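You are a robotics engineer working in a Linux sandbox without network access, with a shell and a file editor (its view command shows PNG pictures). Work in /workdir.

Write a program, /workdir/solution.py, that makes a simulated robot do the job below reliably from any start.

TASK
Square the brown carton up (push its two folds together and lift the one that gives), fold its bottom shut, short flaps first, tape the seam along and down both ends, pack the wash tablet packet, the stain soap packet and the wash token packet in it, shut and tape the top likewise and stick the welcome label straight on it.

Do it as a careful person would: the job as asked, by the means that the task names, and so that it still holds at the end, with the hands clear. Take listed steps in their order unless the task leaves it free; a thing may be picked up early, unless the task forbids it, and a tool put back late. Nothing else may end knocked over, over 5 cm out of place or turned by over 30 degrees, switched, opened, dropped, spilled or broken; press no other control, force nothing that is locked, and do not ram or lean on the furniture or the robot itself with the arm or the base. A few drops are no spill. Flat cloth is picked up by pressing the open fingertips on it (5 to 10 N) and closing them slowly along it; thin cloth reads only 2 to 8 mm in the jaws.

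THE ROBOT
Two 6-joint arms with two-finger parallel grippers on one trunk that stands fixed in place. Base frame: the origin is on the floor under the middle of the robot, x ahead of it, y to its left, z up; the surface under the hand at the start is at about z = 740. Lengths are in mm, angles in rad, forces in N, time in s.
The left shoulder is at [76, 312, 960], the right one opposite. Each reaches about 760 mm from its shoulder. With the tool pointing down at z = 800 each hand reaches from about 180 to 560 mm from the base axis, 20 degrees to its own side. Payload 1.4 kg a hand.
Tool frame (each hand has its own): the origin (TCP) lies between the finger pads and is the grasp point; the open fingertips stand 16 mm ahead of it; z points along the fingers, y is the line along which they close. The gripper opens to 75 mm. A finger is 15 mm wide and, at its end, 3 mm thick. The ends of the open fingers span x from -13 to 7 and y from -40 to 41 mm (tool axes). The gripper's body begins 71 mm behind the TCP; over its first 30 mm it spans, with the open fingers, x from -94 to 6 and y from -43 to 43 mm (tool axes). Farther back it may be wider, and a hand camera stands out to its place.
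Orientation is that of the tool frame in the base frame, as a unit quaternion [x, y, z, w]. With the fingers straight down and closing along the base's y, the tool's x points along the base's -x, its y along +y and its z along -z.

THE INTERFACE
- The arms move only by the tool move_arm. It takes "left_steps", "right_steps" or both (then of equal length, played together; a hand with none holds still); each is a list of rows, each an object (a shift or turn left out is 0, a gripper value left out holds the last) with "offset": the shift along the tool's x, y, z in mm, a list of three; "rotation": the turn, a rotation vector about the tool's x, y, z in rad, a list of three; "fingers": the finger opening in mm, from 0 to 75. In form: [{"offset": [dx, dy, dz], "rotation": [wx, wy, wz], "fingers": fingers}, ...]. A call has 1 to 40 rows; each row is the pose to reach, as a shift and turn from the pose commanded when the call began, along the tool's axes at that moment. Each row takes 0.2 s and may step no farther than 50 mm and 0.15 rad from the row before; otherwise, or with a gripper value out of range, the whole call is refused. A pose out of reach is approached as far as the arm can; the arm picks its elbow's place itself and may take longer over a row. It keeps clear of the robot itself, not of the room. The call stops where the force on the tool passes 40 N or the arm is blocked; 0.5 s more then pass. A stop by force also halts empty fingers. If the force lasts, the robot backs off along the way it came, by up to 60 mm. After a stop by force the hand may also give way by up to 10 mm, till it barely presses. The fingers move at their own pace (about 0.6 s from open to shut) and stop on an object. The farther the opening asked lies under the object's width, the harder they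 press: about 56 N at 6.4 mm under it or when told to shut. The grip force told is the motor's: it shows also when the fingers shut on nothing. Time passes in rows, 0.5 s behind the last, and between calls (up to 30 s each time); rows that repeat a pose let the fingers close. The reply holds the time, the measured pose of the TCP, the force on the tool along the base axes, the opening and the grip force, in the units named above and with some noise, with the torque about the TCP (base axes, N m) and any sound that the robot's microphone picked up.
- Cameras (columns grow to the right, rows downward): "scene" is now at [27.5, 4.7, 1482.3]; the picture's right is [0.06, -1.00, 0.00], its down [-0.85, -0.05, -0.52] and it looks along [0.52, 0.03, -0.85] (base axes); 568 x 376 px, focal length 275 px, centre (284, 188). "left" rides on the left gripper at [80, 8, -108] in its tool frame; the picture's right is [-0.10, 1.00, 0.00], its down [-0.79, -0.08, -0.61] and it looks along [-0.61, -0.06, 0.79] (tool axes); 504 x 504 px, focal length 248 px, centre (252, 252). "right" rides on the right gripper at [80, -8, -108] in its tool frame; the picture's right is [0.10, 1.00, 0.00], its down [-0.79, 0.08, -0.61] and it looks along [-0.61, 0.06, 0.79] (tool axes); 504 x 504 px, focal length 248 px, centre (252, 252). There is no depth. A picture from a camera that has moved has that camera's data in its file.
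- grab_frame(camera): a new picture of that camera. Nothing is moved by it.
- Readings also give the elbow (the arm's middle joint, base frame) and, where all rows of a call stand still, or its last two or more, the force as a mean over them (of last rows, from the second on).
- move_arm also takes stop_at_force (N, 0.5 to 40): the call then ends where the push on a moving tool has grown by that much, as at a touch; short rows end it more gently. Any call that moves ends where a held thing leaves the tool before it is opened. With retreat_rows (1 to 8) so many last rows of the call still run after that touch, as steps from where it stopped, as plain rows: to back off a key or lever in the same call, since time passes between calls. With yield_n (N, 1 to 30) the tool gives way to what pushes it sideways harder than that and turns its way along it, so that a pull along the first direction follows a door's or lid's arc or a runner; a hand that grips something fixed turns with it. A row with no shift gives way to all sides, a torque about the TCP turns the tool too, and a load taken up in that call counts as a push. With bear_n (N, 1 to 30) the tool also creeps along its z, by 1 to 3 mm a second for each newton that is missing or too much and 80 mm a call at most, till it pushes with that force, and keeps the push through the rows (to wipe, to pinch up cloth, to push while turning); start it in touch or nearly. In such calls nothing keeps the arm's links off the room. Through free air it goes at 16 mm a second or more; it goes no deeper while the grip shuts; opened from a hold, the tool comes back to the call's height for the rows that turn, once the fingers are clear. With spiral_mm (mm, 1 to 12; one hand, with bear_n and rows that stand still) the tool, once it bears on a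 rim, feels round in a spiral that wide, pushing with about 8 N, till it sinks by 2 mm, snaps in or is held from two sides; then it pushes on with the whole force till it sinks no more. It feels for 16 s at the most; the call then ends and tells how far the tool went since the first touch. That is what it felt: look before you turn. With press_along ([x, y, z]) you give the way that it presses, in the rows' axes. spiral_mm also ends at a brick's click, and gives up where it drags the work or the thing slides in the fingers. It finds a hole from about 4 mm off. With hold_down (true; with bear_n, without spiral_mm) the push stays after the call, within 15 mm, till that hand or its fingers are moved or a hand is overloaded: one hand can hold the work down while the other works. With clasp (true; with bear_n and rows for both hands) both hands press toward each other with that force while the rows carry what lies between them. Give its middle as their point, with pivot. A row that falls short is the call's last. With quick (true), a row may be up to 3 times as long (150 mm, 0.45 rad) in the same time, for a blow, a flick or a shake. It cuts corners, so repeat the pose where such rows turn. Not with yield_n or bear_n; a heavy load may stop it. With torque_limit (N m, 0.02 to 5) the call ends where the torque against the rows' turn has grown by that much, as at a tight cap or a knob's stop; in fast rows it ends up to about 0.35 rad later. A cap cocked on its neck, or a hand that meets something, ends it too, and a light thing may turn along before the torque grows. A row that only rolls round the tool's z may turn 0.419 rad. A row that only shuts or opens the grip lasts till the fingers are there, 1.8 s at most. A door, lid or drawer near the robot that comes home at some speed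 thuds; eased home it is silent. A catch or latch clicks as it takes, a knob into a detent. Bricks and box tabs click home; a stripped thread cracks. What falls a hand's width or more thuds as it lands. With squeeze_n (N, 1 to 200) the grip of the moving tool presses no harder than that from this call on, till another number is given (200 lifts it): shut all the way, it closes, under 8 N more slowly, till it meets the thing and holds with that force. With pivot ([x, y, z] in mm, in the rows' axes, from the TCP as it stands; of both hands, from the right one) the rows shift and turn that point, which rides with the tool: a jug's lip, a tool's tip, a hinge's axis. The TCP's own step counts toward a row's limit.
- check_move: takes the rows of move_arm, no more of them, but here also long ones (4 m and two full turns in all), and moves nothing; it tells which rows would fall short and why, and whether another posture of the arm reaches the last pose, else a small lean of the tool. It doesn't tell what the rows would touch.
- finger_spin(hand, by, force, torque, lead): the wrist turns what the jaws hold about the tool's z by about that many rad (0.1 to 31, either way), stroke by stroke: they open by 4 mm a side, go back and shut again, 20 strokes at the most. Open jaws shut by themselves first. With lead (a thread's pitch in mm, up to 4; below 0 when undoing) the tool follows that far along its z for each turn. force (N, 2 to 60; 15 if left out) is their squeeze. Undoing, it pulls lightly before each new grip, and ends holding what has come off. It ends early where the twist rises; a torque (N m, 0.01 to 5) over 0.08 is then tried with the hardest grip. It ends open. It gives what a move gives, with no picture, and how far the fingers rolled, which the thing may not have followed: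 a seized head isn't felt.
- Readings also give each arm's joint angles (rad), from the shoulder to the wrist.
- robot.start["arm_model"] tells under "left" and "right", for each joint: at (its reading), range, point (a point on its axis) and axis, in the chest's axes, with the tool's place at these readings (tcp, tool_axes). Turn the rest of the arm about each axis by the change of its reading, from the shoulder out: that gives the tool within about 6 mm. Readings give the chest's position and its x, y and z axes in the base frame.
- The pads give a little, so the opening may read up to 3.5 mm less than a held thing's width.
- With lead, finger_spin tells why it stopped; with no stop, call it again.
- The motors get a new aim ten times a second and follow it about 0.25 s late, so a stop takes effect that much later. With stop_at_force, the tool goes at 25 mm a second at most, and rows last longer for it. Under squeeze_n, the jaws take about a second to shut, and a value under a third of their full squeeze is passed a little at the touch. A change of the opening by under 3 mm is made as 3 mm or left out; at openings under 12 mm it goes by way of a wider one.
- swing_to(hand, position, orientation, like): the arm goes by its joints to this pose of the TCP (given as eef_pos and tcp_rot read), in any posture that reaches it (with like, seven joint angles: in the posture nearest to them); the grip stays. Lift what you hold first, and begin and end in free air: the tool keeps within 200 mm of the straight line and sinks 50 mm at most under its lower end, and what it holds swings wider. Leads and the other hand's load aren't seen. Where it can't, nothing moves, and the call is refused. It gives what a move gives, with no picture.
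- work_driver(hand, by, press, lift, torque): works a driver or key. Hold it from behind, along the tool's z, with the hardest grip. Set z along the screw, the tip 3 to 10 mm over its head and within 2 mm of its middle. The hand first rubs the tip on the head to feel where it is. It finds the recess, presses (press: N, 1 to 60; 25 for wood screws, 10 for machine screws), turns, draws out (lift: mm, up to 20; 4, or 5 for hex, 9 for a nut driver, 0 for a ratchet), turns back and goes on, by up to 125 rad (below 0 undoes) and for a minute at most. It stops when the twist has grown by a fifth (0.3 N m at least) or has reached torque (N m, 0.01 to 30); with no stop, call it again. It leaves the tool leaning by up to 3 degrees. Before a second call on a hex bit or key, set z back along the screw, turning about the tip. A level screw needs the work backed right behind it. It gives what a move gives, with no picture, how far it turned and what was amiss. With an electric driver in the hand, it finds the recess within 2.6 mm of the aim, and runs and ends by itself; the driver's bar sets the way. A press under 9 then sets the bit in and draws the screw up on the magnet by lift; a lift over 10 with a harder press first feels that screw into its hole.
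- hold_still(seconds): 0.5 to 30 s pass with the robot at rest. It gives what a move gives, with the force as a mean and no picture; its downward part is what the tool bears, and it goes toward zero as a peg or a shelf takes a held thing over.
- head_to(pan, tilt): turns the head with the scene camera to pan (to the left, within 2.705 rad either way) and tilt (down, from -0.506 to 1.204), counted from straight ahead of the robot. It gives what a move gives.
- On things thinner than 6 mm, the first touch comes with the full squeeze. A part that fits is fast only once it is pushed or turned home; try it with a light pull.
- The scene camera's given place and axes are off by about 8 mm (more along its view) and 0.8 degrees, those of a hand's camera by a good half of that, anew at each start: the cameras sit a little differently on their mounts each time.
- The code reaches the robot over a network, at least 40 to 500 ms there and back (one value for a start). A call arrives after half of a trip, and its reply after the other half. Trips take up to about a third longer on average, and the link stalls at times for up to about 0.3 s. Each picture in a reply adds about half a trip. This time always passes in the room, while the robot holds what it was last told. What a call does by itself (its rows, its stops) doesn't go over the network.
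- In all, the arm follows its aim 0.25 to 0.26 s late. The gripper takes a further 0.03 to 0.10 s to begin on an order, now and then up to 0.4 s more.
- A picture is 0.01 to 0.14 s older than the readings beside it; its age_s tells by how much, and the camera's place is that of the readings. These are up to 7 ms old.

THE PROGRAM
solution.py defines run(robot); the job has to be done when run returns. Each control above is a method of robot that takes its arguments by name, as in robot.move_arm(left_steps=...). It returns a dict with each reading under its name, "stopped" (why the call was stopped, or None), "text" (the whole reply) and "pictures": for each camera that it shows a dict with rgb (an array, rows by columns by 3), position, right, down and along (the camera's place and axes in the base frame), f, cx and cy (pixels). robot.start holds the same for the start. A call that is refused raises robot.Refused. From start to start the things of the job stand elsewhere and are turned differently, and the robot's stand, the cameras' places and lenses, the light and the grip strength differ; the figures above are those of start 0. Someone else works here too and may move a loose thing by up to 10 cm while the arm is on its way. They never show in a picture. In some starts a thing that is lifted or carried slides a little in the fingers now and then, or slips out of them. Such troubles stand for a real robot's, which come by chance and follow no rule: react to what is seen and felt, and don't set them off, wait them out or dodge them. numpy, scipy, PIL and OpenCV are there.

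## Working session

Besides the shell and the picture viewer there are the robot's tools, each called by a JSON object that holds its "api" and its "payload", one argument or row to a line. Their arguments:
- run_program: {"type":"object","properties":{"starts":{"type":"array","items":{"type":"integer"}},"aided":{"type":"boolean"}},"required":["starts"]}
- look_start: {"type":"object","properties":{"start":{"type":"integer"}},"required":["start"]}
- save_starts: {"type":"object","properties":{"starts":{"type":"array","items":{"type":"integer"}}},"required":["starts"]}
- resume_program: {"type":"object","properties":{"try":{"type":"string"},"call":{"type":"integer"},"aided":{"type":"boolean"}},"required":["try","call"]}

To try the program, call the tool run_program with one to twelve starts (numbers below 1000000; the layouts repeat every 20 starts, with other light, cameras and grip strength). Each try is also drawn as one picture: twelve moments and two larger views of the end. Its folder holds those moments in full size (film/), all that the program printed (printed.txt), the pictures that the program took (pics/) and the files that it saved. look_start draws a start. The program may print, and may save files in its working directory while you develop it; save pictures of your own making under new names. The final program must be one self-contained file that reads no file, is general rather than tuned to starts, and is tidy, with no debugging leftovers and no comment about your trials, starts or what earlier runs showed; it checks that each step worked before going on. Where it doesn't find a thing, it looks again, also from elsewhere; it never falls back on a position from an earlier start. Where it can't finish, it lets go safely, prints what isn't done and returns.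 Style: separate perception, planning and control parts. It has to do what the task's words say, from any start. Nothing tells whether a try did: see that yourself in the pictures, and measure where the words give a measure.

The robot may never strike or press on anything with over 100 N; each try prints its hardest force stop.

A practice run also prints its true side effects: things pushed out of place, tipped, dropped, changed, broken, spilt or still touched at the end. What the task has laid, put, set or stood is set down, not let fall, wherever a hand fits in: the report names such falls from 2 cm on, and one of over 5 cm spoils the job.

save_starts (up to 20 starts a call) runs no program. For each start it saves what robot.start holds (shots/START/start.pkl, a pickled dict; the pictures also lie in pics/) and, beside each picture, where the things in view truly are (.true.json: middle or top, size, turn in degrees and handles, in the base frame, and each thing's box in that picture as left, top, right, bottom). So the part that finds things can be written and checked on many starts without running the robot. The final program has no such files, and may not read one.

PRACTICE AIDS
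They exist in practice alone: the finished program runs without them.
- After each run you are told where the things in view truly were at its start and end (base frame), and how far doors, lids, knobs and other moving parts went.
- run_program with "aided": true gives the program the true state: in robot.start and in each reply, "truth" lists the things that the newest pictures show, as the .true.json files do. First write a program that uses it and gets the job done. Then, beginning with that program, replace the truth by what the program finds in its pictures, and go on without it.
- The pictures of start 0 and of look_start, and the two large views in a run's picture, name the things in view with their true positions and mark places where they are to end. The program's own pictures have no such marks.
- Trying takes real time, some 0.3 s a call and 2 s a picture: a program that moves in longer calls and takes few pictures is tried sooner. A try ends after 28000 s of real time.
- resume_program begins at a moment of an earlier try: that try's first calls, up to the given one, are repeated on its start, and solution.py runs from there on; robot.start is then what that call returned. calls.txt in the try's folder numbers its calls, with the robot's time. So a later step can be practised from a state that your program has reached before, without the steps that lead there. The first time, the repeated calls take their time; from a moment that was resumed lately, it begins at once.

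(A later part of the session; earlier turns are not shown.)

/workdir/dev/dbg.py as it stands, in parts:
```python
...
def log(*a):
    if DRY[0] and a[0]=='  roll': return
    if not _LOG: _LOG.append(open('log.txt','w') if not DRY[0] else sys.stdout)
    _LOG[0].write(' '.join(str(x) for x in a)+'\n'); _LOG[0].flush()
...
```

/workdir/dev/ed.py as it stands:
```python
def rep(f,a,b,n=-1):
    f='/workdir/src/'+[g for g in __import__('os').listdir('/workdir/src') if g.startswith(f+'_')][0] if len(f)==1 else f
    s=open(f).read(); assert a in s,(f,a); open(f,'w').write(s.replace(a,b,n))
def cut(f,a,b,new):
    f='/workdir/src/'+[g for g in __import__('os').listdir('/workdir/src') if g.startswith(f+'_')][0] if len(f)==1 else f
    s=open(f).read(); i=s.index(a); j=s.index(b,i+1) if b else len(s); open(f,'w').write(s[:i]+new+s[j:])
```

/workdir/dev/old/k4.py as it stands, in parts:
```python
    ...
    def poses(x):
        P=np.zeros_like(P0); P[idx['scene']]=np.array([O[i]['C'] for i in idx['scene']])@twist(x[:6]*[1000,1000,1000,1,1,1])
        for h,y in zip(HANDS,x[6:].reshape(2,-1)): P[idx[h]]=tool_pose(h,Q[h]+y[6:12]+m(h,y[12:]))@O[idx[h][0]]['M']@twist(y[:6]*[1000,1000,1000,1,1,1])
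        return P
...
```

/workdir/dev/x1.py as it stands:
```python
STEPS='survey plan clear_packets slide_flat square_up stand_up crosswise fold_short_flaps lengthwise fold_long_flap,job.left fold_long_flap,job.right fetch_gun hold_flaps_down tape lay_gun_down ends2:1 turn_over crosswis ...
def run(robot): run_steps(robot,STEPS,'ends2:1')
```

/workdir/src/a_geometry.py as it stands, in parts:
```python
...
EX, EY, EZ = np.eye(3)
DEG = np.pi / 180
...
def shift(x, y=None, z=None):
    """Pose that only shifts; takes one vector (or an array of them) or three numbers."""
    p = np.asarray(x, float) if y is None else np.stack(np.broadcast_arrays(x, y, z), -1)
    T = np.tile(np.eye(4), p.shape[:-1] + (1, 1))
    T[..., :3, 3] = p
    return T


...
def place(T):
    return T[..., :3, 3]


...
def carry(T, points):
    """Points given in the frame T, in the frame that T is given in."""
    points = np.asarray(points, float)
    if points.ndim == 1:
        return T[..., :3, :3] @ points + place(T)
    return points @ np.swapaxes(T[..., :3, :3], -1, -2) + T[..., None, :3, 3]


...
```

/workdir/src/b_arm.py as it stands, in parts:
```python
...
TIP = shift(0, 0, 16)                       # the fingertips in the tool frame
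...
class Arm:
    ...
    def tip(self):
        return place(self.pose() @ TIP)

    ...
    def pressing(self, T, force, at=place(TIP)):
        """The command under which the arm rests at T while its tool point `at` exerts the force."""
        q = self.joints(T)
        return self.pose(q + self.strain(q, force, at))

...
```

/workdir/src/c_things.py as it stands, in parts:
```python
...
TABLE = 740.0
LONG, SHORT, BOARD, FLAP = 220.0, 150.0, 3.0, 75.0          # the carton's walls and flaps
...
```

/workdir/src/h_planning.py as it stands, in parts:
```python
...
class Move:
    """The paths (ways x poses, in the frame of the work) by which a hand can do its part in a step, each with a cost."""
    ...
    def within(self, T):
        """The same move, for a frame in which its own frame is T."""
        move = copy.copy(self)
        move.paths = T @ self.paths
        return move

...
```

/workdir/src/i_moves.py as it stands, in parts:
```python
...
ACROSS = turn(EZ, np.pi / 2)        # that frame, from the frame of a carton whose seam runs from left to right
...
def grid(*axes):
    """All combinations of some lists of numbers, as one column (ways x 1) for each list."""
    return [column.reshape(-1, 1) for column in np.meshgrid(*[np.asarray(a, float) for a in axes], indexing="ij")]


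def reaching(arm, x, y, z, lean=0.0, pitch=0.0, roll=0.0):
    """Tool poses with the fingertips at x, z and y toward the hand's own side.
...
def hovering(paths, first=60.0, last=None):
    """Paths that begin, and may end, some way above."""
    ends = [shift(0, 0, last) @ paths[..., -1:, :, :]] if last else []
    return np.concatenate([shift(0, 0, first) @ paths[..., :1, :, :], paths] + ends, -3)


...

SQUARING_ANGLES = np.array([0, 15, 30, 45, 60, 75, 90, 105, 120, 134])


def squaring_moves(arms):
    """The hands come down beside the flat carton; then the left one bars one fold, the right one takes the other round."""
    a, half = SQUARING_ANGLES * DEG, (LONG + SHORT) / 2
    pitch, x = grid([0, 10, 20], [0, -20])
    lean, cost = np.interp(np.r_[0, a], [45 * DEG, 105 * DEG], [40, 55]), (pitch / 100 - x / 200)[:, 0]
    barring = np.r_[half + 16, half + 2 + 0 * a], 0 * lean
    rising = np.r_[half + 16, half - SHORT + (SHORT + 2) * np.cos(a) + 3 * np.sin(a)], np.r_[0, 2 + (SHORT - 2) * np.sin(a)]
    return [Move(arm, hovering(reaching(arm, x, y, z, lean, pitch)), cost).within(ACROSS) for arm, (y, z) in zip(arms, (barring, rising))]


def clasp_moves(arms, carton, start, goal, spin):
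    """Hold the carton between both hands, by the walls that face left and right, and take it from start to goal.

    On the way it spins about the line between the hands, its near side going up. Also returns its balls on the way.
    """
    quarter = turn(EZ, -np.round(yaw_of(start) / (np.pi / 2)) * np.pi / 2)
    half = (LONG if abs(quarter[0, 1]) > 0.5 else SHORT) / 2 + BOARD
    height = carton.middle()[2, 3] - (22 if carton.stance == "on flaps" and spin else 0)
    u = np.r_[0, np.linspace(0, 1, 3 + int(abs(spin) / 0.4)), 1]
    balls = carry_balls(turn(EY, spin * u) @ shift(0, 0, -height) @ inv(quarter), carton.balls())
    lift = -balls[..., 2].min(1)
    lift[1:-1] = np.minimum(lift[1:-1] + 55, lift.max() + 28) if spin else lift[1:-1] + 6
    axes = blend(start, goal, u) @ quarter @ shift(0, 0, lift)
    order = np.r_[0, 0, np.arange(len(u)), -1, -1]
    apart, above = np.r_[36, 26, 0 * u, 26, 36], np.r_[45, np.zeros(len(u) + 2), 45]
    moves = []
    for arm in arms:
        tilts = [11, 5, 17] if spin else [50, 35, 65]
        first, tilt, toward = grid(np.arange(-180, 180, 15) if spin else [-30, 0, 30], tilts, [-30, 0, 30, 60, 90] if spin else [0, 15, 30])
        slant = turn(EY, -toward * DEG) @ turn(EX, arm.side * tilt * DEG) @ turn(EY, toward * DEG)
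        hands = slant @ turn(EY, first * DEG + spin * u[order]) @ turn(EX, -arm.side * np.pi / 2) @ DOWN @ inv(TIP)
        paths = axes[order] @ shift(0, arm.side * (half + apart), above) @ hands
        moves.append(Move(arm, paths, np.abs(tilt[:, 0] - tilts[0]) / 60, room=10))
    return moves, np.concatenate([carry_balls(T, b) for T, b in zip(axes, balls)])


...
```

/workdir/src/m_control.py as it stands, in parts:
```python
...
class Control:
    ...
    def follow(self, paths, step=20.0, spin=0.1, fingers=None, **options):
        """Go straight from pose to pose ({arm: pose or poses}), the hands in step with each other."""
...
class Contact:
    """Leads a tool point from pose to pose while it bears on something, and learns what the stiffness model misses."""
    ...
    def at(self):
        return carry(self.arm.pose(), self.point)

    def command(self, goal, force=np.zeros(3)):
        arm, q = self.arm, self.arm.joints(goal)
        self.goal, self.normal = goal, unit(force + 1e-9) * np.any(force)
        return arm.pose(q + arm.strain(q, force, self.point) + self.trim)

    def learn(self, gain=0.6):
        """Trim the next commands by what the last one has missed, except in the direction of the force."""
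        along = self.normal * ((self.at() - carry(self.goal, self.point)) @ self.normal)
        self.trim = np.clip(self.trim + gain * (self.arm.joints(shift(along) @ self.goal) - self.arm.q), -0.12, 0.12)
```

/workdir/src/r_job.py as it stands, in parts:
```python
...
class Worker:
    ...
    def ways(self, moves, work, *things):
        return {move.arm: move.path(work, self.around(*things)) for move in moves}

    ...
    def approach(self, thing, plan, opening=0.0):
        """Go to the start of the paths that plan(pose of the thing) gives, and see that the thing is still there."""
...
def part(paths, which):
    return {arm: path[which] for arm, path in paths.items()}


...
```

```bash
cd /workdir; cat src/t_*.py src/u_*.py; cat dev/dbg.py dev/extra.py dev/go.sh dev/ge.sh dev/l.sh dev/mk.sh
```

```text
class CartonWork(Worker):
    """Squaring, turning and folding the carton."""

    def slide_flat(self):
        """Slide the flat carton to where both hands can get at its folds."""
        carton, goal = self.carton, self.stations.flat

        def plan(pose):
            route = slide_route(carton, pose, goal, self.around(carton), self.scene.table)
            route = route[:max(3, np.searchsorted(np.maximum.accumulate(gap_between(pose, route)[1]), 50 * DEG))]
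            moves = max(flat_sliding_moves(self.arms, route), key=lambda pair: self.mark(pair, HERE, carton))
            return self.ways(moves, HERE, carton)

        for _ in range(6):
            pose = self.scene.poses[carton]
            if np.less(gap_between(pose, goal), (45, 0.2)).all() and self.mark(squaring_moves(self.arms), pose, carton) > 0:
                return
            paths = self.approach(carton, plan)
            self.control.follow(part(paths, 1), 10)
            self.control.follow({arm: dragging(arm, path[1:-1], 6) for arm, path in paths.items()}, 10)
            self.control.lift(self.arms)
            self.scene.poses[carton] = ridden(self.scene.poses[carton], paths, 1, -2)
            self.eyes.confirm(carton, self.arms)

    def square_up(self):
        """Push the two folds together, lift the one that gives, and take it far enough over that the tube stays open."""
        carton, control, (left, right) = self.carton, self.control, self.arms
        paths = self.approach(carton, lambda pose: self.ways(squaring_moves(self.arms), pose, carton))
        pose = self.scene.poses[carton]
        outward, hinge = pose[:3, 0], carry(pose, [(LONG - SHORT) / 2, 0, 0])
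        control.follow(part(paths, 1), 10)
        control.follow({arm: arm.pressing(path[1], -3 * EZ) for arm, path in paths.items()}, 6)
        paths = {arm: shift(0, 0, arm.tip()[2] - TABLE) @ path for arm, path in paths.items()}

        lifting = Contact(right)

        def push(k, force, rise=0.0, step=8.0):
            slope = min(SQUARING_ANGLES[k], 90) * DEG / 2.5
            inward = -np.cos(slope) * outward - np.sin(slope) * EZ
            control.follow({left: left.pressing(paths[left][2 + k], 0.7 * force * outward - 4 * EZ),
                            right: lifting.command(shift(0, 0, rise) @ paths[right][2 + k], force * inward)}, step)
            lifting.learn(0.6 if k < 3 else 0.2)

        def span():
            return np.linalg.norm(left.tip() - right.tip())

        def slipped():
            return np.hypot((right.tip() - hinge) @ outward, right.tip()[2] - TABLE) < SHORT - 16

        for force, rise in ((0, 0), (4, 0), (8, 0), (11, 4), (13, 12), (14, 22)):
            push(0, force, rise)
        shut = span()
        for force in (14, 16, 19):
            if span() > shut - 4:
                push(1, force)
        for k, force in enumerate([9, 5] + [4] * (len(SQUARING_ANGLES) - 4), 2):
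            if k < 4 and slipped():
                break
            push(k, force)
        for back in range(k - 1, 4, -1):
            push(back, 0, step=12)
        control.follow({arm: shift(-arm.side * 35 * outward + 25 * EZ) @ arm.pose() for arm in self.arms}, 10)
        self.scene.poses[carton] = pose @ shift(-SHORT / 2, 0, 0) if k >= 6 else pose
        carton.expect(corner=(78, 8) if k >= 6 else (10, 10))
        self.eyes.locate(carton)

    def clasp(self, goal, spin):
        """Take the carton between both hands to a place, spinning it about the line between them."""
        carton, control = self.carton, self.control
        paths = self.approach(carton, lambda pose: self.ways(clasp_moves(self.arms, carton, pose, goal, spin)[0], HERE, carton))

        force = 5.0 if carton.stance == "lying" else 9.0        # the open tube would shear under more

        def squeezing(which):
            return {arm: arm.pressing(path[which], force * unit(place(paths[arm.other][which] @ TIP) - place(path[which] @ TIP)) + 0.1 * force * EZ)
                    for arm, path in paths.items()}

        control.follow(part(paths, 1), 15)
        control.settle(part(paths, 1), 3)
        control.follow(part(paths, 2), 8)
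        control.follow(squeezing(2), 4)
        control.follow(squeezing(np.s_[3:-3]), 12, 0.08)
        control.follow(squeezing(-3), 5)
        control.follow(part(paths, np.s_[-3:-1]), 6)
        control.follow(part(paths, -1), 15)
        self.scene.poses[carton] = goal

    def tumble(self, spin, station, goal):
        """Spin the carton between both hands and set it down at a goal or, if that is hard, at the station for spinning."""
        carton = self.carton
        for least in (0.3, 0, -0.6, HOPELESS):
            pose = self.scene.poses[carton]
            for aim in (nearest_like(goal, pose), nearest_like(station, pose)):
                if self.mark(clasp_moves(self.arms, carton, pose, aim, spin)[0], HERE, carton) > least:
                    return self.clasp(aim, spin)
            if np.greater(gap_between(pose, aim), (15, 0.1)).any():
                self.clasp(aim, 0)
                self.eyes.confirm(carton, self.arms)
        raise Trouble("the carton cannot be turned over")

    def stand_up(self):
        """Tip the open tube so that its bottom flaps point up."""
        self.tumble(np.pi / 2, self.stations.tipping, self.stations.crosswise["on flaps"])
        self.carton.stance = "on flaps"
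        self.carton.expect(corner=(88, 6), long=(0, 4), short=(0, 4))
        self.eyes.locate(self.carton)

    def turn_over(self):
        """Stand the carton on its taped bottom."""
        self.tumble(np.pi, self.stations.flipping, self.stations.flipping)
        self.carton.stance = "on bottom"
        self.carton.expect(corner=(90, 4), long=(0, 4), short=(0, 4))
        self.eyes.locate(self.carton)

    def turn_by_flap(self, goal):
        """Take the carton to a place by one of its upright long flaps."""
        carton, control = self.carton, self.control

        def plan(pose):
            route = slide_route(carton, pose, nearest_like(goal, pose), self.around(carton), self.scene.table)
            moves = [flap_carrying_move(arm, carton, route) for arm in self.arms]
            return self.ways([max(moves, key=lambda move: self.mark([move], HERE, carton))], HERE, carton)

        (arm, path), = self.approach(carton, plan, 50).items()
        control.follow({arm: path[1]}, 12)
        control.settle({arm: path[1]})
        control.grip([arm], 0, squeeze_n=200)
        control.follow({arm: shift(0, 0, 3) @ path[1:-1]}, 12, 0.08)
        control.settle({arm: path[-2]})
        control.grip([arm], 50)
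        control.follow({arm: path[-1]})
        self.scene.poses[carton] = path[-2] @ inv(path[1]) @ self.scene.poses[carton]
        self.eyes.locate(carton)

    def bring(self, goal, moves, facing):
        """See to it that the standing carton is near a station and that some moves can be done on it."""
        carton = self.carton
        for _ in range(4):
            pose = self.scene.poses[carton]
            distance, angle = gap_between(pose, nearest_like(goal, pose))
            if distance < 40 and angle < 0.15 and (self.mark(moves, facing(pose) @ carton.middle(), carton)
                                                   > self.mark(moves, goal @ carton.middle(), carton) - 0.25):
                return
            self.turn_by_flap(goal)

    def crosswise(self):
        self.bring(self.stations.crosswise[self.carton.stance], crosswise_moves(self.arms, self.carton.stance), facing_right)

    def lengthwise(self):
        self.bring(self.stations.lengthwise[self.carton.stance], closing_moves(self.arms), facing_ahead)

    def fold_short_flaps(self):
        """Fold both short flaps in and pinch them against their walls, so that they spring back no higher than level."""
        carton, control = self.carton, self.control
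        paths = self.approach(carton, lambda pose: self.ways(short_flap_moves(self.arms), facing_right(pose) @ carton.middle(), carton), 60)
        left_way = facing_right(self.scene.poses[carton])[:3, 0] * -1

        def deep(inset, up=0.0):
            return {arm: shift(arm.side * (18 - inset) * left_way + up * EZ) @ path[-1] for arm, path in paths.items()}

        control.follow(part(paths, 1), 10)
        control.settle(part(paths, 1), 3)
        control.follow(part(paths, np.s_[2:]), 6)
        control.follow(deep(10, -6), 2, fingers=dict.fromkeys(self.arms, (60, 40)), squeeze_n=15)
        control.follow(deep(3, -10), 2, fingers=dict.fromkeys(self.arms, (40, 30)))
        for opening in (18, 11, 32):
            control.grip(self.arms, opening)
        control.follow(deep(15), 4, fingers=dict.fromkeys(self.arms, (32, 55)), squeeze_n=200)
        control.follow(deep(15, 70), 8)
        control.follow(deep(15, 125), 15)
        carton.expect(corner=(89, 3), long=(0, 4), short=(90, 12))
        self.eyes.locate(carton)

    def fold_long_flap(self, arm):
        """Bend the long flap on a hand's side deep in; it springs back about half way."""
        carton, control = self.carton, self.control
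        paths = self.approach(carton, lambda pose: self.ways(long_flap_moves(arm), facing_ahead(pose) @ carton.middle(), carton))
        push, back = paths[arm], paths[arm.other]
        outward = arm.side * facing_ahead(self.scene.poses[carton])[:3, 1]
        control.follow({arm: push[1], arm.other: blend(back[0], back[1], 0.9)}, 10)
        control.trace({arm: push[1:]}, {arm.other: back[1]})
        control.follow({arm: shift(0, 0, 4) @ push[-1], arm.other: back[0]}, 8)
        control.follow({arm: [shift(y * outward + z * EZ) @ push[-1] for y, z in ((3, 25), (21, 55), (48, 85))]}, 10)
        flap = 1 if outward @ self.scene.poses[carton][:3, 1] > 0 else 3
        carton.shape[flap], carton.doubt[flap] = 48 * DEG, 10 * DEG
        self.eyes.confirm(carton, self.arms)


def nearest_like(goal, pose):
    """Of the carton's two like poses at a goal, the one that is turned least from a pose."""
    return goal if goal[:2, 0] @ pose[:2, 0] > 0 else goal @ turn(EZ, np.pi)


def facing_ahead(pose):
    """Of the carton's two like poses, the one whose x points away from the robot."""
    return pose if pose[0, 0] > 0 else pose @ turn(EZ, np.pi)


def facing_right(pose):
    return pose if pose[1, 0] < 0 else pose @ turn(EZ, np.pi)


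def ridden(pose, paths, first, last):
    """Where a thing gets to that lies under the fingertips of both hands while they go along their paths."""
    def line(k):
        a, b = (place(path[k] @ TIP) for path in paths.values())
        return frame((a + b) / 2, EZ, b - a)
    return line(last) @ inv(line(first)) @ pose


class TapeWork(Worker):
    """Handling the tape gun."""

    def fetch_gun(self):
        """Take the gun in the grip for taping; it has to be turned round on the table for that."""
        arm, scene = self.right, self.scene
        self.gun_home = scene.poses[GUN] if self.gun_home is None else self.gun_home
        if self.mark([wielding_move(arm)], scene.poses[GUN], GUN) < -0.5:
            self.carry_low(arm, GUN, regrip_spot(arm, scene, self.stations.taken))
            self.eyes.confirm(GUN, [arm])
        path = self.approach(GUN, lambda pose: self.ways([wielding_move(arm)], pose, GUN), GUN.opening)[arm]
        self.gun_rest = scene.poses[GUN]
        self.take(arm, GUN, path[1])
        self.control.follow({arm: path[0]}, 10)

    def lay_gun_down(self):
        arm, above = self.right, shift(0, 0, np.array([70, 12])) @ self.gun_rest @ self.right.grip
        self.control.travel(self.left, rest_pose(self.left))
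        self.control.travel(arm, above[0], step=25)
        self.control.follow({arm: above[1]}, 10)
        self.set_down(arm, self.gun_rest, GUN.opening)
        self.control.lift([arm], 70)
        self.eyes.confirm(GUN, [arm])

    def return_gun(self):
        for _ in range(3):
            if np.less(gap_between(self.scene.poses[GUN], self.gun_home), (15, 0.15)).all():
                return
            self.carry_low(self.right, GUN, self.gun_home)
            self.eyes.confirm(GUN, [self.right])
        raise Trouble("the tape gun is not back in its place")

    def hold_flaps_down(self):
        """Press both long flaps flat with the left hand's fingers astride the seam."""
        carton, control, arm = self.carton, self.control, self.left
        astride = taping_moves(self.arms)[1]
        path = self.approach(carton, lambda pose: self.ways([astride], facing_ahead(pose) @ carton.middle(), carton), 70)[arm]
        fingers = Contact(arm)
        control.settle({arm: path[0]}, 3)
        control.follow({arm: shift(0, 0, 35) @ path[1]}, 10)
        control.follow({arm: fingers.command(shift(0, 0, 15) @ path[1], -8 * EZ)}, 6, fingers={arm: (70, 50)})
        for force in (12, 12, HOLDING_FORCE):
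            fingers.learn()
            control.follow({arm: fingers.command(path[1], -force * EZ)}, 6)
        carton.expect(long=(89, 2))
        self.eyes.glance(carton, [arm])

    def shift_hold(self, move, force, stroke, ahead):
        """Take the left hand to another hold on the carton, clear of the gun's places ahead, while the roller holds it."""
        control, left, right = self.control, self.left, self.right
        gun = right.balls(right.joints(stroke.pose(*np.transpose(ahead)))).reshape(-1, 4)
        path = move.path(facing_ahead(self.scene.poses[self.carton]) @ self.carton.middle(), self.around(self.carton), gun)
        control.lift([left], 40)
        control.travel(left, path[0], 0, step=25)
        control.follow({left: path[1]}, 10)
        control.follow({left: left.pressing(path[1], -force * EZ)}, 8)

    def tape(self):
        """Lay one strip up the far end, along the seam and down the near end, and cut it."""
        carton, control, (left, right) = self.carton, self.control, self.arms
        stroke = Stroke(control, facing_ahead(self.scene.poses[carton]) @ carton.middle() @ LANE)
        beside, behind = taping_moves(self.arms)[2:]
        control.travel(right, stroke.pose(*STROKE[0]), step=25)
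        for _ in range(2):
            stroke.roll(*STROKE[0])
        stroke.aside -= roller_aside(control.view(left), stroke.lane, stroke.at()) - stroke.at()[1]
        stroke.up_far_end()
        astride = True
        for along in np.linspace(-90, 106, 12):
            if astride and ball_gap(right.balls(right.joints(stroke.pose(*on_top(along + 8)))), left.balls()) < 10:
                stroke.roll(*on_top(stroke.at()[0]), (0, -9))
                self.shift_hold(beside, 12, stroke, [on_top(s) for s in range(-90, 110, 40)])
                astride = False
            stroke.roll(*on_top(along), (0, -ROLLING_FORCE))
        self.shift_hold(behind, HOLDING_FORCE, stroke, STROKE[-5:])
        stroke.down_near_end()
        stroke.cut()
        control.lift([left], 50)
# ---------------- development aids ----------------
import pickle,glob,sys,os,time
np.set_printoptions(precision=1,suppress=True,linewidth=220)
_LOG=[]; CALLS=[0]; STATE={}; DRY=[False]
def log(*a):
    if DRY[0] and a[0]=='  roll': return
    if not _LOG: _LOG.append(open('log.txt','w') if not DRY[0] else sys.stdout)
    _LOG[0].write(' '.join(str(x) for x in a)+'\n'); _LOG[0].flush()
_play=Control.play
def _logged(s,rows,fingers=None,**o):
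    n=len(s.sounds); ok=_play(s,rows,fingers,**o)
    if not DRY[0] or os.environ.get('V'):
      for a in rows:
        log('   #%d t%.0f'%(CALLS[0],s.reply['time']),a.name[0],a.tip().round().astype(int),'lag',(a.tip()-place(rows[a][-1]@TIP)).round().astype(int),'F',np.round(s.reply[a.name+'_ft_force']).astype(int),'w',a.width,'m%.2f'%joint_margin(a.q),*[(k,v) for k,v in s.reply.items() if 'heard' in k or 'sound' in k])
      T,W,fl=carton_from_truth(s.robot.truth,STATE.get('W',2)); STATE['W']=W
      if T is not None:
        m='      box %s z%.0f tilt%.0f up%.0f W%.0f %s'%(xyy(T),T[2,3],np.degrees(np.arccos(min(1,np.abs(T[2,:3]).max()))),np.degrees(np.arccos(np.clip(T[2,2],-1,1))),W,flaps(fl))
        if m!=STATE.get('m'): log(m)
        STATE['m']=m
    if s.halted: log('   HALT',s.halted)
    if not DRY[0]:
      for a in rows:
        if a.holding:
          P=true_things(s.robot.truth).get(a.holding); t=s.robot.truth.get(NAMES.get(a.holding.name,a.holding.name))
          if t: log('      held err',np.subtract(t['centre'],place(a.pose()@inv(a.grip))),'yaw',t['yaw'],'tilt',t.get('tilt'))
      for k,v in s.robot.truth.items():
        if 'strip' in k or ('tape' in k and 'gun' not in k):
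          m='      T %s %s'%(k,{a:b for a,b in v.items() if a not in('name','box')})
          if m!=STATE.get(k): log(m)
          STATE[k]=m
    return ok
Control.play=_logged
def tdict(tr): return {t['name'].replace('brown carton ','').replace('brown ',''):t for t in tr}
class Spy:
    def __init__(s,robot): s._r=robot; s.start=robot.start; s.Refused=robot.Refused; s.truth={}; s.known={}; s.recent={}; s.take(robot.start)
    def fresh(s): return s.recent
    def take(s,r): s.truth=tdict(r.get('truth',[])); s.known.update(s.truth); s.last=r
    def __getattr__(s,n):
        f=getattr(s._r,n)
        def g(**k):
            r=f(**k); CALLS[0]+=1; s.take(r)
            if n=='grab_frame':
                if getattr(s,'moved',1) and k['camera']=='scene': s.recent={}; s.moved=0
                s.recent.update(s.truth)
            else: s.moved=1
            return r
        return g
def carton_from_truth(t,Wd=90):
    for n,k in(('left wall',0),('right wall',0),('back wall',1)):
        if n in t: Wd=180-t[n]['now'] if k else t[n]['now']; break
    fl={n:v['now'] for n,v in t.items() if 'flap' in n}
    c,s=75*np.cos(np.radians(Wd)),75*np.sin(np.radians(Wd)); K=np.array([[-110-c,s,0],[110-c,s,0],[110+c,-s,0],[-110+c,-s,0]]); a_=[];b_=[]
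    for i,w in enumerate(['front','right','back','left']):
        a,b=K[i],K[(i+1)%4]; n=np.cross(EZ,unit(b-a)); m=(a+b)/2+1.5*n; h=46.7 if i%2 else 50.7
        k='carton' if i==0 else w+' wall'
        if k in t: a_.append(m); b_.append(t[k]['centre'])
        for e,en in((1,'top'),(-1,'bottom')):
            k=f'{w} {en} flap'
            if k in t:
                an=np.radians(fl[k]); pv=m+e*h*EZ; a_+=[pv,pv+38.2*(e*EZ*np.cos(an)-n*np.sin(an))]; b_+=[t[k]['pivot'],t[k]['centre']]
    if len(a_)<4: return None,Wd,fl
    a_=np.array(a_);b_=np.array(b_); R=Rotation.align_vectors(b_-b_.mean(0),a_-a_.mean(0))[0].as_matrix(); T=shift(b_.mean(0)-R@a_.mean(0)); T[:3,:3]=R
    return T,Wd,fl
def true_pose(v): return flat_pose(*v['centre'],v['yaw']*DEG)
class Fake:
    """kinematic stand-in for dry runs"""
    class Refused(Exception): pass
    def __init__(s,start):
        s.A={h:Arm(h) for h in('left','right')}; s.P={h:s.A[h].pose(np.delete(start[h+'_joint angles'],2)) for h in s.A}; s.w={h:start[h+'_width'] for h in s.A}; s.t=0; s.start=start; s.pics=start['pictures']
        s.M={h:inv(s.P[h])@told_pose(s.pics[h]) for h in s.A}
    def reply(s):
        r=dict(time=s.t,stopped=None,text='',pictures={'scene':s.pics['scene']})
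        for h in s.A:
            C=s.P[h]@s.M[h]; r['pictures'][h]=dict(s.pics[h],position=place(C),right=C[:3,0],down=C[:3,1],along=C[:3,2])
            r.update({h+'_eef_pos':place(s.P[h]),h+'_tcp_rot':Rotation.from_matrix(s.P[h][:3,:3]).as_quat(),h+'_width':s.w[h],h+'_ft_force':np.zeros(3),h+'_finger_force':0})
        return r
    def move_arm(s,**k):
        for h in s.A:
            rows=k.get(h+'_steps')
            if not rows: continue
            P=np.array([s.P[h]]+[s.P[h]@shift(r['offset'])@turn(r['rotation'],1.) for r in rows]); d,a=gap_between(P[:-1],P[1:])
            assert d.max()<=50 and a.max()<=.15,(d.max(),a.max())
            m=s.A[h].margin(P[1:])
            if m.min()<-.03: log('   !! margin',h,m.min().round(2),s.A[h].joints(P[1:])[m.argmin()].round(2).tolist(),sys._getframe(5).f_code.co_name,sys._getframe(5).f_lineno)
            s.P[h]=P[-1]; s.w[h]=rows[-1].get('fingers',s.w[h]); n=len(rows)
        s.t+=.2*n+.6; return s.reply()
    def swing_to(s,hand,position,orientation,like):
        s.P[hand]=shift(position); s.P[hand][:3,:3]=Rotation.from_quat(orientation).as_matrix(); return s.reply()
    def grab_frame(s,camera): return s.reply()
    def hold_still(s,seconds): return s.reply()
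    def head_to(s,**k): return s.reply()
def shot(st): return pickle.load(open(f'/workdir/shots/{st}/start.pkl','rb'))
NAMES={'label':'welcome label','tape gun':'red tape gun'}
def true_things(t):
    P={}
    for th in PACKETS+[LABEL,GUN]:
        n=NAMES.get(th.name,th.name)
        if n in t: P[th]=true_pose(t[n])
    if 'leaflet' in t: P[LEAFLET]=moved_to(true_pose(t['leaflet'])@turn(EZ,np.pi/2),carry(true_pose(t['leaflet']),[0,-97,-133]))
    return P
def perr(a,b,per=2*np.pi): return np.r_[(place(a)-place(b))[:2],wrap(yaw_of(a)-yaw_of(b),per)/DEG]
def xyy(T): return np.r_[place(T)[:2],yaw_of(T)/DEG].round().astype(int)
def flaps(fl): return ' '.join('%s=%.0f'%(''.join(w[0] for w in n.split()[:2]).upper(),a) for n,a in sorted(fl.items()) if abs(a)>1.5)
_update=Eyes.update; _find=find
def find(*a,**k):
    r=_find(*a,**k); STATE['mark']=r[2] if r else 0; return r
def _upd(s,thing,views):
    ok=_update(s,thing,views); t=s.control.robot.fresh(); P=s.scene.poses.get(thing); out=['SEE #%d'%CALLS[0],thing.name,'%.2f'%STATE['mark'],xyy(P) if ok else 'LOST']
    if thing is s.carton:
        out.append((thing.shape/DEG).round().astype(int)); T,W,fl=carton_from_truth(t,thing.shape[0]/DEG)
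        if T is not None: out+=['err',perr(P,T,np.pi) if ok else xyy(T),'z%.0f'%T[2,3],'W%.0f'%W,flaps(fl)]
    elif thing in true_things(t) and ok: out+=['err',perr(P,true_things(t)[thing],thing.period)]
    log(*out); return ok
Eyes.update=_upd
GLOBALS=dict(TABLETS=TABLETS,SOAP=SOAP,TOKENS=TOKENS,LEAFLET=LEAFLET,LABEL=LABEL,GUN=GUN); CLASSES={k:v for k,v in globals().items() if isinstance(v,type)}
class Pk(pickle.Pickler):
    def persistent_id(s,o):
        if isinstance(o,Spy): return 'robot'
        if isinstance(o,type) and CLASSES.get(o.__name__) is o: return 'c:'+o.__name__
        for k,v in GLOBALS.items():
            if o is v: return k
def load_job(f,robot):
    class Up(pickle.Unpickler):
        def persistent_load(s,k): return robot if k=='robot' else CLASSES[k[2:]] if k[:2]=='c:' else GLOBALS[k]
    return Up(open(f,'rb')).load()
def save_job(job,name):
    if DRY[0]: return
    job.control.reply={k:v for k,v in job.control.reply.items() if k not in('pictures','arm_model')}
    Pk(open('ck_%s_%d.pkl'%(name,CALLS[0]),'wb')).dump((job,CALLS[0],job.control.robot.known)); log('CK',name,CALLS[0])
def begin(robot):
    """a new job, or the one saved at the moment that is resumed"""
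    robot=Spy(robot); r=robot.start
    if r['time']<1: return Job(robot),None
    st=os.getcwd().split('_')[-1]
    C=[]
    for f in sorted(glob.glob('/workdir/runs/*_%s/ck_*.pkl'%st),key=os.path.getmtime)[::-1][:120]:
        try: job,n,known=load_job(f,robot)
        except Exception as e: continue
        p=job.control.reply; d=sum(np.linalg.norm(np.subtract(p[k],r[k])) for k in('left_eef_pos','right_eef_pos'))
        C.append((round(abs(p['time']-r['time'])/1.5)+round(d/1.5),len(C),f,p['time'],d))
    log('time',r['time'],[(c[0],c[3],round(c[4],1)) for c in sorted(C)[:3]])
    f=min(C)[2]; job,n,known=load_job(f,robot); CALLS[0]=n; robot.known={**known,**robot.known}; log('RESUMED',f); job.control.note(r)
    for k in('gun_home','gun_rest'): vars(job).setdefault(k,None)
    return job,os.path.basename(f)[3:].rsplit('_',1)[0]
def run_steps(robot,steps,stop=None):
    job,done=begin(robot); steps=steps.split()
    for name in steps[steps.index(done)+1 if done else 0:]:
        log('STEP',name); t0=time.process_time(); f,*a=name.split(':')[0].split(',')
        try: (getattr(job,f) if hasattr(job,f) else functools.partial(globals()[f],job))(*map(eval,a))
        except Exception as e:
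            import traceback; log('FAIL',name,''.join(traceback.format_exception(e)[-4:])); break
        job.control.note(job.control.robot.hold_still(seconds=.5)); save_job(job,name); log('   cpu %.0f'%(time.process_time()-t0))
        if name==stop: break
    return job

def peek(job,arm,target,frm,dist=250):
    """look at a point of the carton (lane frame) from about a direction"""
    lane=facing_ahead(job.scene.poses[job.carton])@job.carton.middle()@LANE; t=carry(lane,target); d=lane[:3,:3]@unit(frm)
    q=np.random.default_rng(1).uniform(JOINT_LOW+.15,JOINT_HIGH-.15,(150000,6)); q[:,0]=np.random.default_rng(2).uniform(-1,1.5,len(q)); q=q[joint_margin(q)>.12]
    E=arm.pose(q)@view_axis(arm); s=t-place(E); r=np.linalg.norm(s,axis=1); s=unit(s)
    c=np.arccos(np.clip(-s@d,-1,1))+np.abs(r-dist)/400+3*np.maximum(0,np.arccos((s*E[:,:3,2]).sum(1))-.3)
    o=np.argsort(c)[:600]; o=o[clearance(arm.balls(q[o]),job.scene.blocks(),arm.other.hiding())>35]
    log('peek',c[o[0]],r[o[0]],-s[o[0]]@lane[:3,:3])
    job.control.travel(arm,arm.pose(q[o[0]])); job.control.view(arm)
def ends(job):
    job.eyes.stand_back(rest_pose); job.control.view()
    for t,f in(([110,0,-20],[.5,-.8,.5]),([-110,0,-20],[-.5,-.8,.4])):
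        try: peek(job,job.left,t,f)
        except Trouble as e: log('peek',e)
def ends2(job):
    job.eyes.stand_back(rest_pose); job.control.view()
    for a,t,f in((job.right,[-110,0,-40],[-.6,.8,.5]),(job.right,[-110,0,-40],[-.8,.2,.8]),(job.left,[110,0,-40],[.6,-.7,.4])):
        try: peek(job,a,t,f,220)
        except Trouble as e: log('peek',e)
#!/bin/bash
# go.sh [stop step]: build with steps.txt
cd /workdir/dev; echo "STEPS='survey $(cat steps.txt | tr '\n' ' ')'
def run(robot): run_steps(robot,STEPS,'$1')" > x1.py; cat extra.py x1.py > x0.py; ./mk.sh x0.py
#!/bin/bash
# ge.sh file "steps": build with an experiment file and a step list of its own
cd /workdir/dev; echo "STEPS='$2'
def run(robot): run_steps(robot,STEPS,'')" > x1.py; cat extra.py $1 x1.py > x0.py; ./mk.sh x0.py
#!/bin/bash
# l.sh [regex] [run glob]: log of the latest run
R=$(ls -d /workdir/runs/${2:-*} | tail -1); grep -E "${1:-.}" $R/log.txt | grep -v -E '^\s+[~^]+$' | cut -c1-${W:-190}; cp $R/film.png /tmp/f.png
#!/bin/bash
cat /workdir/src/[a-y]_*.py /workdir/dev/dbg.py /workdir/dev/$1 > /workdir/solution.py; cd /workdir; python3 -m py_compile solution.py
```

```bash
cd /workdir/dev; ls ../runs | tail -5; W=170 ./l.sh . '081_start8' | grep -n -E "CK|STEP" ; W=170 ./l.sh . '081_start8' | sed -n '/STEP square_up/,/CK square_up/p' | head -70
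```

```text
078_start12
079_start12
080_start12
081_start12
081_start8
1:STEP survey
40:CK survey 49
42:STEP plan
43:CK plan 50
45:STEP clear_packets
115:CK clear_packets 119
117:STEP slide_flat
131:CK slide_flat 131
133:STEP square_up
166:CK square_up 152
168:STEP stand_up
STEP square_up
   #132 t286 l [392 250 800] lag [-1  0  0] F [-2 -2  0] w 0.0 m0.73
   #133 t289 r [ 391 -152  799] lag [ 0  0 -1] F [2 0 0] w 0.0 m0.77
SEE #136 carton 1.79 [393  47 -91] [2 0 0 0 0] err [-5.   4.   0.1] z746 W2 
   #137 t293 l [396 249 741] lag [1 1 1] F [1 1 0] w 0.0 m0.74
   #137 t293 r [ 392 -154  742] lag [1 0 2] F [-2  0  2] w 0.0 m0.78
      box [399  43 -91] z746 tilt0 up90 W2 
   #138 t294 l [396 249 740] lag [ 3 -3  8] F [3 2 4] w 0.0 m0.74
   #138 t294 r [ 390 -157  737] lag [3 3 6] F [2 0 0] w 0.0 m0.79
      box [398  43 -91] z746 tilt0 up90 W2 
   #139 t296 l [396 248 740] lag [ 4  8 10] F [0 7 8] w 0.0 m0.75
   #139 t296 r [ 391 -142  738] lag [-1 -2  0] F [ 0 -1  0] w 0.0 m0.79
      box [399  43 -91] z746 tilt0 up90 W2 
   #140 t297 l [396 239 740] lag [7 9 6] F [1 4 4] w 0.0 m0.75
   #140 t297 r [ 391 -131  745] lag [ 1 -5 -2] F [-1 -1  0] w 0.0 m0.78
      box [399  50 -91] z746 tilt0 up90 W2 
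   #141 t298 l [395 238 740] lag [10 18  2] F [-4  6  5] w 0.0 m0.75
   #141 t298 r [ 391 -130  744] lag [  3 -17  -7] F [ 0 -6  1] w 0.0 m0.78
   #142 t299 l [395 238 740] lag [13 25 -2] F [0 8 6] w 0.0 m0.75
   #142 t299 r [ 391 -129  744] lag [  5 -26 -14] F [ 1 -9  0] w 0.0 m0.78
   #143 t300 l [395 234 742] lag [15 26 -3] F [1 3 1] w 0.0 m0.75
   #143 t300 r [ 389 -122  753] lag [  4 -27 -16] F [ 2 -1 -2] w 0.0 m0.79
      box [398  46 -91] z747 tilt0 up90 W2 
   #144 t302 l [384 207 748] lag [4 1 2] F [1 0 0] w 0.0 m0.69
   #144 t302 r [385 -96 775] lag [ 0 -3 -4] F [ 3  1 -2] w 0.0 m0.78
      box [396  23 -90] z746 tilt0 up90 W2 
   #145 t303 l [384 207 748] lag [4 2 2] F [1 0 0] w 0.0 m0.69
   #145 t303 r [383 -87 785] lag [-2 -1 -2] F [ 0  0 -1] w 0.0 m0.78
   #146 t305 l [381 240 771] lag [-3 -2 -2] F [ 0 -2  0] w 0.0 m0.69
   #146 t305 r [ 381 -121  806] lag [-2  0 -4] F [-1  0 -1] w 0.0 m0.78
   #147 t307 r [ 347 -297 1056] lag [ 0 -1 -3] F [-1  2 -2] w 0.0 m0.37
   #148 t309 l [ 358  293 1057] lag [-1  0 -2] F [-1 -2 -2] w 0.0 m0.44
SEE #151 carton 1.89 [392  28 -90] [2 0 0 0 0] err [-4.2  5.1  0.3] z746 W2 
CK square_up 152
```

```bash
cd /workdir/dev; cat ed.py; python3 - <<'E'
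from ed import *
cut('i','def squaring_moves','def clasp_moves','''def squaring_moves(arms):
    """The hands come down beside the flat carton; then the left one bars one fold, and the right one takes the other round.

    The right hand is open, so that the fold lies on the pad of its outer finger.
    """
    (left, right), a, half = arms, SQUARING_ANGLES * DEG, (LONG + SHORT) / 2
    pitch, x = grid([0, 10, 20], [0, -20])
    lean, cost = np.interp(np.r_[0, a], [45 * DEG, 105 * DEG], [40, 55]), (pitch / 100 - x / 200)[:, 0]
    barring = reaching(left, x, np.r_[half + 16, half + 2 + 0 * a], 0, lean, pitch)
    rising = reaching(right, x, np.r_[half + 16, half - SHORT + (SHORT - 1) * np.cos(a) + 3 * np.sin(a)], np.r_[2, 2 + (SHORT - 6) * np.sin(a)],
                      lean, pitch) @ shift(place(TIP) - OUTER_PAD)
    return [Move(left, hovering(barring), cost).within(ACROSS), Move(right, hovering(rising), cost, SQUARING_OPENING).within(ACROSS)]


''')
rep('i','''SQUARING_ANGLES = np.array([0, 15, 30, 45, 60, 75, 90, 105, 120, 134])
''','''SQUARING_ANGLES = np.array([0, 15, 30, 45, 60, 75, 90, 105, 120, 134])
SQUARING_OPENING = 40.0
OUTER_PAD = place(TIP) - SQUARING_OPENING / 2 * EY
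''')
cut('t','        paths = self.approach(carton, lambda pose: self.ways(squaring_moves','        shut = span()','''        paths = self.approach(carton, lambda pose: self.ways(squaring_moves(self.arms), pose, carton))
        pose, lifting = self.scene.poses[carton], Contact(right, OUTER_PAD)
        outward, hinge = pose[:3, 0], carry(pose, [(LONG - SHORT) / 2, 0, 0])
        control.follow(part(paths, 1), 10, fingers={right: SQUARING_OPENING})
        control.follow({left: left.pressing(paths[left][1], -3 * EZ), right: lifting.command(paths[right][1], -3 * EZ)}, 6)
        paths = {left: shift(0, 0, left.tip()[2] - TABLE) @ paths[left], right: shift(0, 0, lifting.at()[2] - TABLE - 2) @ paths[right]}

        def push(k, force, down=0.0, rise=0.0, step=8.0):
            slope = min(SQUARING_ANGLES[k], 90) * DEG / 2.5
            inward = -np.cos(slope) * outward - np.sin(slope) * EZ
            control.follow({left: left.pressing(paths[left][2 + k], 0.7 * force * outward - 4 * EZ),
                            right: lifting.command(shift(0, 0, rise) @ paths[right][2 + k], force * inward - down * EZ)}, step)
            if not down:
                lifting.learn(0.6 if k < 3 else 0.2)
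            log('  pad',lifting.at(),k,force)

        def span():
            return np.linalg.norm(left.tip() - lifting.at())

        def slipped():
            return np.hypot((lifting.at() - hinge) @ outward, lifting.at()[2] - TABLE) < SHORT - 24

        for force, down, rise in ((0, 3, 0), (4, 4, 0), (8, 4, 0), (11, 2, 0), (12, 0, 3), (13, 0, 12), (14, 0, 22)):
            push(0, force, down, rise)
''')
E
./go.sh stand_up
```

```text
def rep(f,a,b,n=-1):
    f='/workdir/src/'+[g for g in __import__('os').listdir('/workdir/src') if g.startswith(f+'_')][0] if len(f)==1 else f
    s=open(f).read(); assert a in s,(f,a); open(f,'w').write(s.replace(a,b,n))
def cut(f,a,b,new):
    f='/workdir/src/'+[g for g in __import__('os').listdir('/workdir/src') if g.startswith(f+'_')][0] if len(f)==1 else f
    s=open(f).read(); i=s.index(a); j=s.index(b,i+1) if b else len(s); open(f,'w').write(s[:i]+new+s[j:])
```

{"api": "resume_program", "payload": {
  "try": "081_start8",
  "call": 131,
  "aided": true
}}

```text
start 8: the program ran to its end; ended at 297 s after 9 calls; force stops 1, the hardest at 40 N; side effects: none; picture: runs/082_start8/film.png
truly, at the start (base frame, mm): brown carton middle [476.0, 97.0, 742.0], turned -90.0 degrees; wash tablet packet middle [575.0, 414.0, 758.0], turned -31.0 degrees; brown carton inside top [431.0, 97.0, 818.0], turned -90.0 degrees; stain soap packet middle [348.0, 355.0, 755.0], turned 94.0 degrees; wash token packet middle [683.0, 122.0, 755.0], turned -36.0 degrees; welcome label middle [590.0, -235.0, 815.0], turned -90.0 degrees; brown carton back bottom flap middle [387.0, -53.0, 751.0], turned to 0.0 degrees (shut 90.0, open 0.0); brown carton left bottom flap middle [391.0, 132.0, 748.0], turned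 to 0.0 degrees (shut 90.0, open 0.0); brown carton left wall middle [476.0, 132.0, 748.0], turned to 2.0 degrees (shut 90.0, open 0.0); brown carton front bottom flap middle [387.0, 97.0, 742.0], turned to 0.0 degrees (shut 90.0, open 0.0); brown carton back wall middle [476.0, -53.0, 751.0], turned to 178.0 degrees (shut 90.0, open 0.0); brown carton left top flap middle [561.0, 132.0, 748.0], turned to 0.0 degrees (shut 90.0, open 0.0); brown carton front top flap middle [565.0, 97.0, 742.0], turned to 0.0 degrees (shut 90.0, open 0.0); brown carton back top flap middle [564.0, -53.0, 751.0], turned to 0.0 degrees (shut 90.0, open 0.0)
truly, at the end (base frame, mm): brown carton middle [399.0, 118.0, 742.0], turned -91.0 degrees; wash tablet packet middle [524.0, 349.0, 758.0], turned -68.0 degrees; brown carton inside top [355.0, 118.0, 819.0], turned -91.0 degrees; stain soap packet middle [370.0, 454.0, 755.0], turned 91.0 degrees; wash token packet middle [508.0, 513.0, 755.0], turned -48.0 degrees; welcome label middle [590.0, -235.0, 815.0], turned -90.0 degrees; brown carton right wall middle [397.0, -67.0, 744.0], turned to 2.0 degrees (shut 90.0, open 0.0); brown carton left wall middle [400.0, 153.0, 748.0], turned to 2.0 degrees (shut 90.0, open 0.0); brown carton right bottom flap middle [312.0, -66.0, 744.0], turned to -0.0 degrees (shut 90.0, open 0.0); brown carton back wall middle [398.0, -32.0, 751.0], turned to 178.0 degrees (shut 90.0, open 0.0); brown carton right top flap middle [482.0, -68.0, 744.0], turned to -0.1 degrees (shut 90.0, open 0.0); brown carton left top flap middle [485.0, 152.0, 748.0], turned to 0.0 degrees (shut 90.0, open 0.0); brown carton left bottom flap middle [315.0, 154.0, 748.0], turned to 0.4 degrees (shut 90.0, open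 0.0); brown carton back bottom flap middle [309.0, -31.0, 751.0], turned to 0.0 degrees (shut 90.0, open 0.0); brown carton back top flap middle [487.0, -33.0, 751.0], turned to 0.5 degrees (shut 90.0, open 0.0); brown carton front top flap middle [488.0, 117.0, 742.0], turned to 0.0 degrees (shut 90.0, open 0.0)
truly, parts that move: brown carton back bottom flap turns from 90 (shut) to 0 (open) degrees: 0 at the start, 0 to 0 on the way, 0 at the end; brown carton left bottom flap turns from 90 (shut) to 0 (open) degrees: 0 at the start, 0 to 0.4 on the way, 0.4 at the end; brown carton left wall turns from 90 (shut) to 0 (open) degrees: 2 at the start, 2 to 2 on the way, 2 at the end; brown carton front bottom flap turns from 90 (shut) to 0 (open) degrees: 0 at the start, 0 to 0 on the way, -0 at the end; brown carton back wall turns from 90 (shut) to 0 (open) degrees: 178 at the start, 178 to 178 on the way, 178 at the end; brown carton left top flap turns from 90 (shut) to 0 (open) degrees: 0 at the start, 0 to 0 on the way, 0 at the end; brown carton front top flap turns from 90 (shut) to 0 (open) degrees: 0 at the start, 0 to 0 on the way, 0 at the end; brown carton back top flap turns from 90 (shut) to 0 (open) degrees: 0 at the start, 0 to 0.5 on the way, 0.5 at the end
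```

```bash
cd /workdir/dev; W=220 ./l.sh
```

```text
time 284.5 [(0, 284.5, np.float64(0.2)), (452, 312.4, np.float64(649.5)), (582, 263.6, np.float64(852.6))]
RESUMED /workdir/runs/081_start8/ck_slide_flat_131.pkl
STEP square_up
   #132 t286 l [392 250 800] lag [-1  0  0] F [-1 -1  1] w 0.0 m0.74
      box [399  43 -91] z747 tilt0 up90 W2 
   #133 t288 r [ 389 -137  813] lag [ 0  0 -1] F [2 0 0] w 0.0 m0.76
SEE #136 carton 1.76 [393  46 -91] [2 0 0 0 0] err [-5.2  3.3  0. ] z746 W2 
   #137 t293 l [396 249 741] lag [1 2 1] F [-1  0  0] w 0.0 m0.74
   #137 t293 r [ 390 -138  757] lag [1 1 2] F [-1  1  1] w 40.1 m0.79
      box [399  43 -91] z746 tilt0 up90 W2 
   #138 t294 l [396 249 740] lag [ 3 -3  8] F [-2  1  5] w 0.0 m0.74
   #138 t294 r [ 385 -142  749] lag [1 2 3] F [-2 -1  2] w 39.8 m0.79
   #139 t295 l [396 247 740] lag [ 5  7 10] F [-1  6  7] w 0.0 m0.75
   #139 t295 r [ 386 -140  749] lag [  2 -12   8] F [ -3 -10  10] w 40.1 m0.79
  pad [ 386.8 -155.5  736.8] 0 0
   #140 t297 l [396 241 741] lag [ 7 12  7] F [0 1 0] w 0.0 m0.75
   #140 t297 r [ 387 -131  750] lag [  5 -15   4] F [ 0 -1  0] w 40.1 m0.79
   HALT stopped in row 2 (right hand): the force on the tool passed its limit at 40 N (the readings are from after the stop); the commanded pose is now the measured one
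FAIL square_up   File "solution.py", line 1933, in square_up
    push(0, force, down, rise)
  File "solution.py", line 1920, in push
    control.follow({left: left.pressing(paths[left][2 + k], 0.7 * force * outward - 4 * EZ),
                    right: lifting.command(shift(0, 0, rise) @ paths[right][2 + k], force * inward - down * EZ)}, step)
  File "solution.py", line 1477, in follow
    raise Trouble("a move ended early: " + self.halted)
<run_path>.Trouble: a move ended early: stopped in row 2 (right hand): the force on the tool passed its limit at 40 N (the readings are from after the stop); the commanded pose is now the measured one
```

```bash
cd /workdir/dev; python3 - <<'E'
from ed import *
cut('t','        paths = {left: shift(0, 0, left.tip()[2] - TABLE)','        shut = span()','''        paths = {left: shift(0, 0, left.tip()[2] - TABLE) @ paths[left], right: shift(0, 0, lifting.at()[2] - TABLE - 1) @ paths[right]}
        control.follow({left: shift(0, 0, 3) @ paths[left][1:3], right: [lifting.command(paths[right][1])] * 2}, 6)
        control.follow({left: left.pressing(paths[left][2], -3 * EZ), right: lifting.command(shift(-6 * outward) @ paths[right][2])}, 5)
        log('  pad',lifting.at())

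        def push(k, force, rise=0.0, step=8.0):
            slope = min(SQUARING_ANGLES[k], 90) * DEG / 2.5
            inward = -np.cos(slope) * outward - np.sin(slope) * EZ
            control.follow({left: left.pressing(paths[left][2 + k], 0.7 * force * outward - 4 * EZ),
                            right: lifting.command(shift(0, 0, rise) @ paths[right][2 + k], force * inward)}, step)
            lifting.learn(0.6 if k < 3 else 0.2)
            log('  pad',lifting.at(),k,force)

        def span():
            return np.linalg.norm(left.tip() - lifting.at())

        def slipped():
            return np.hypot((lifting.at() - hinge) @ outward, lifting.at()[2] - TABLE) < SHORT - 28

        for force, rise in ((3, 0), (6, 0), (9, 0), (11, 4), (12, 12), (12, 22)):
            push(0, force, rise)
''')
E
./go.sh stand_up
```

```text
(no output)
```

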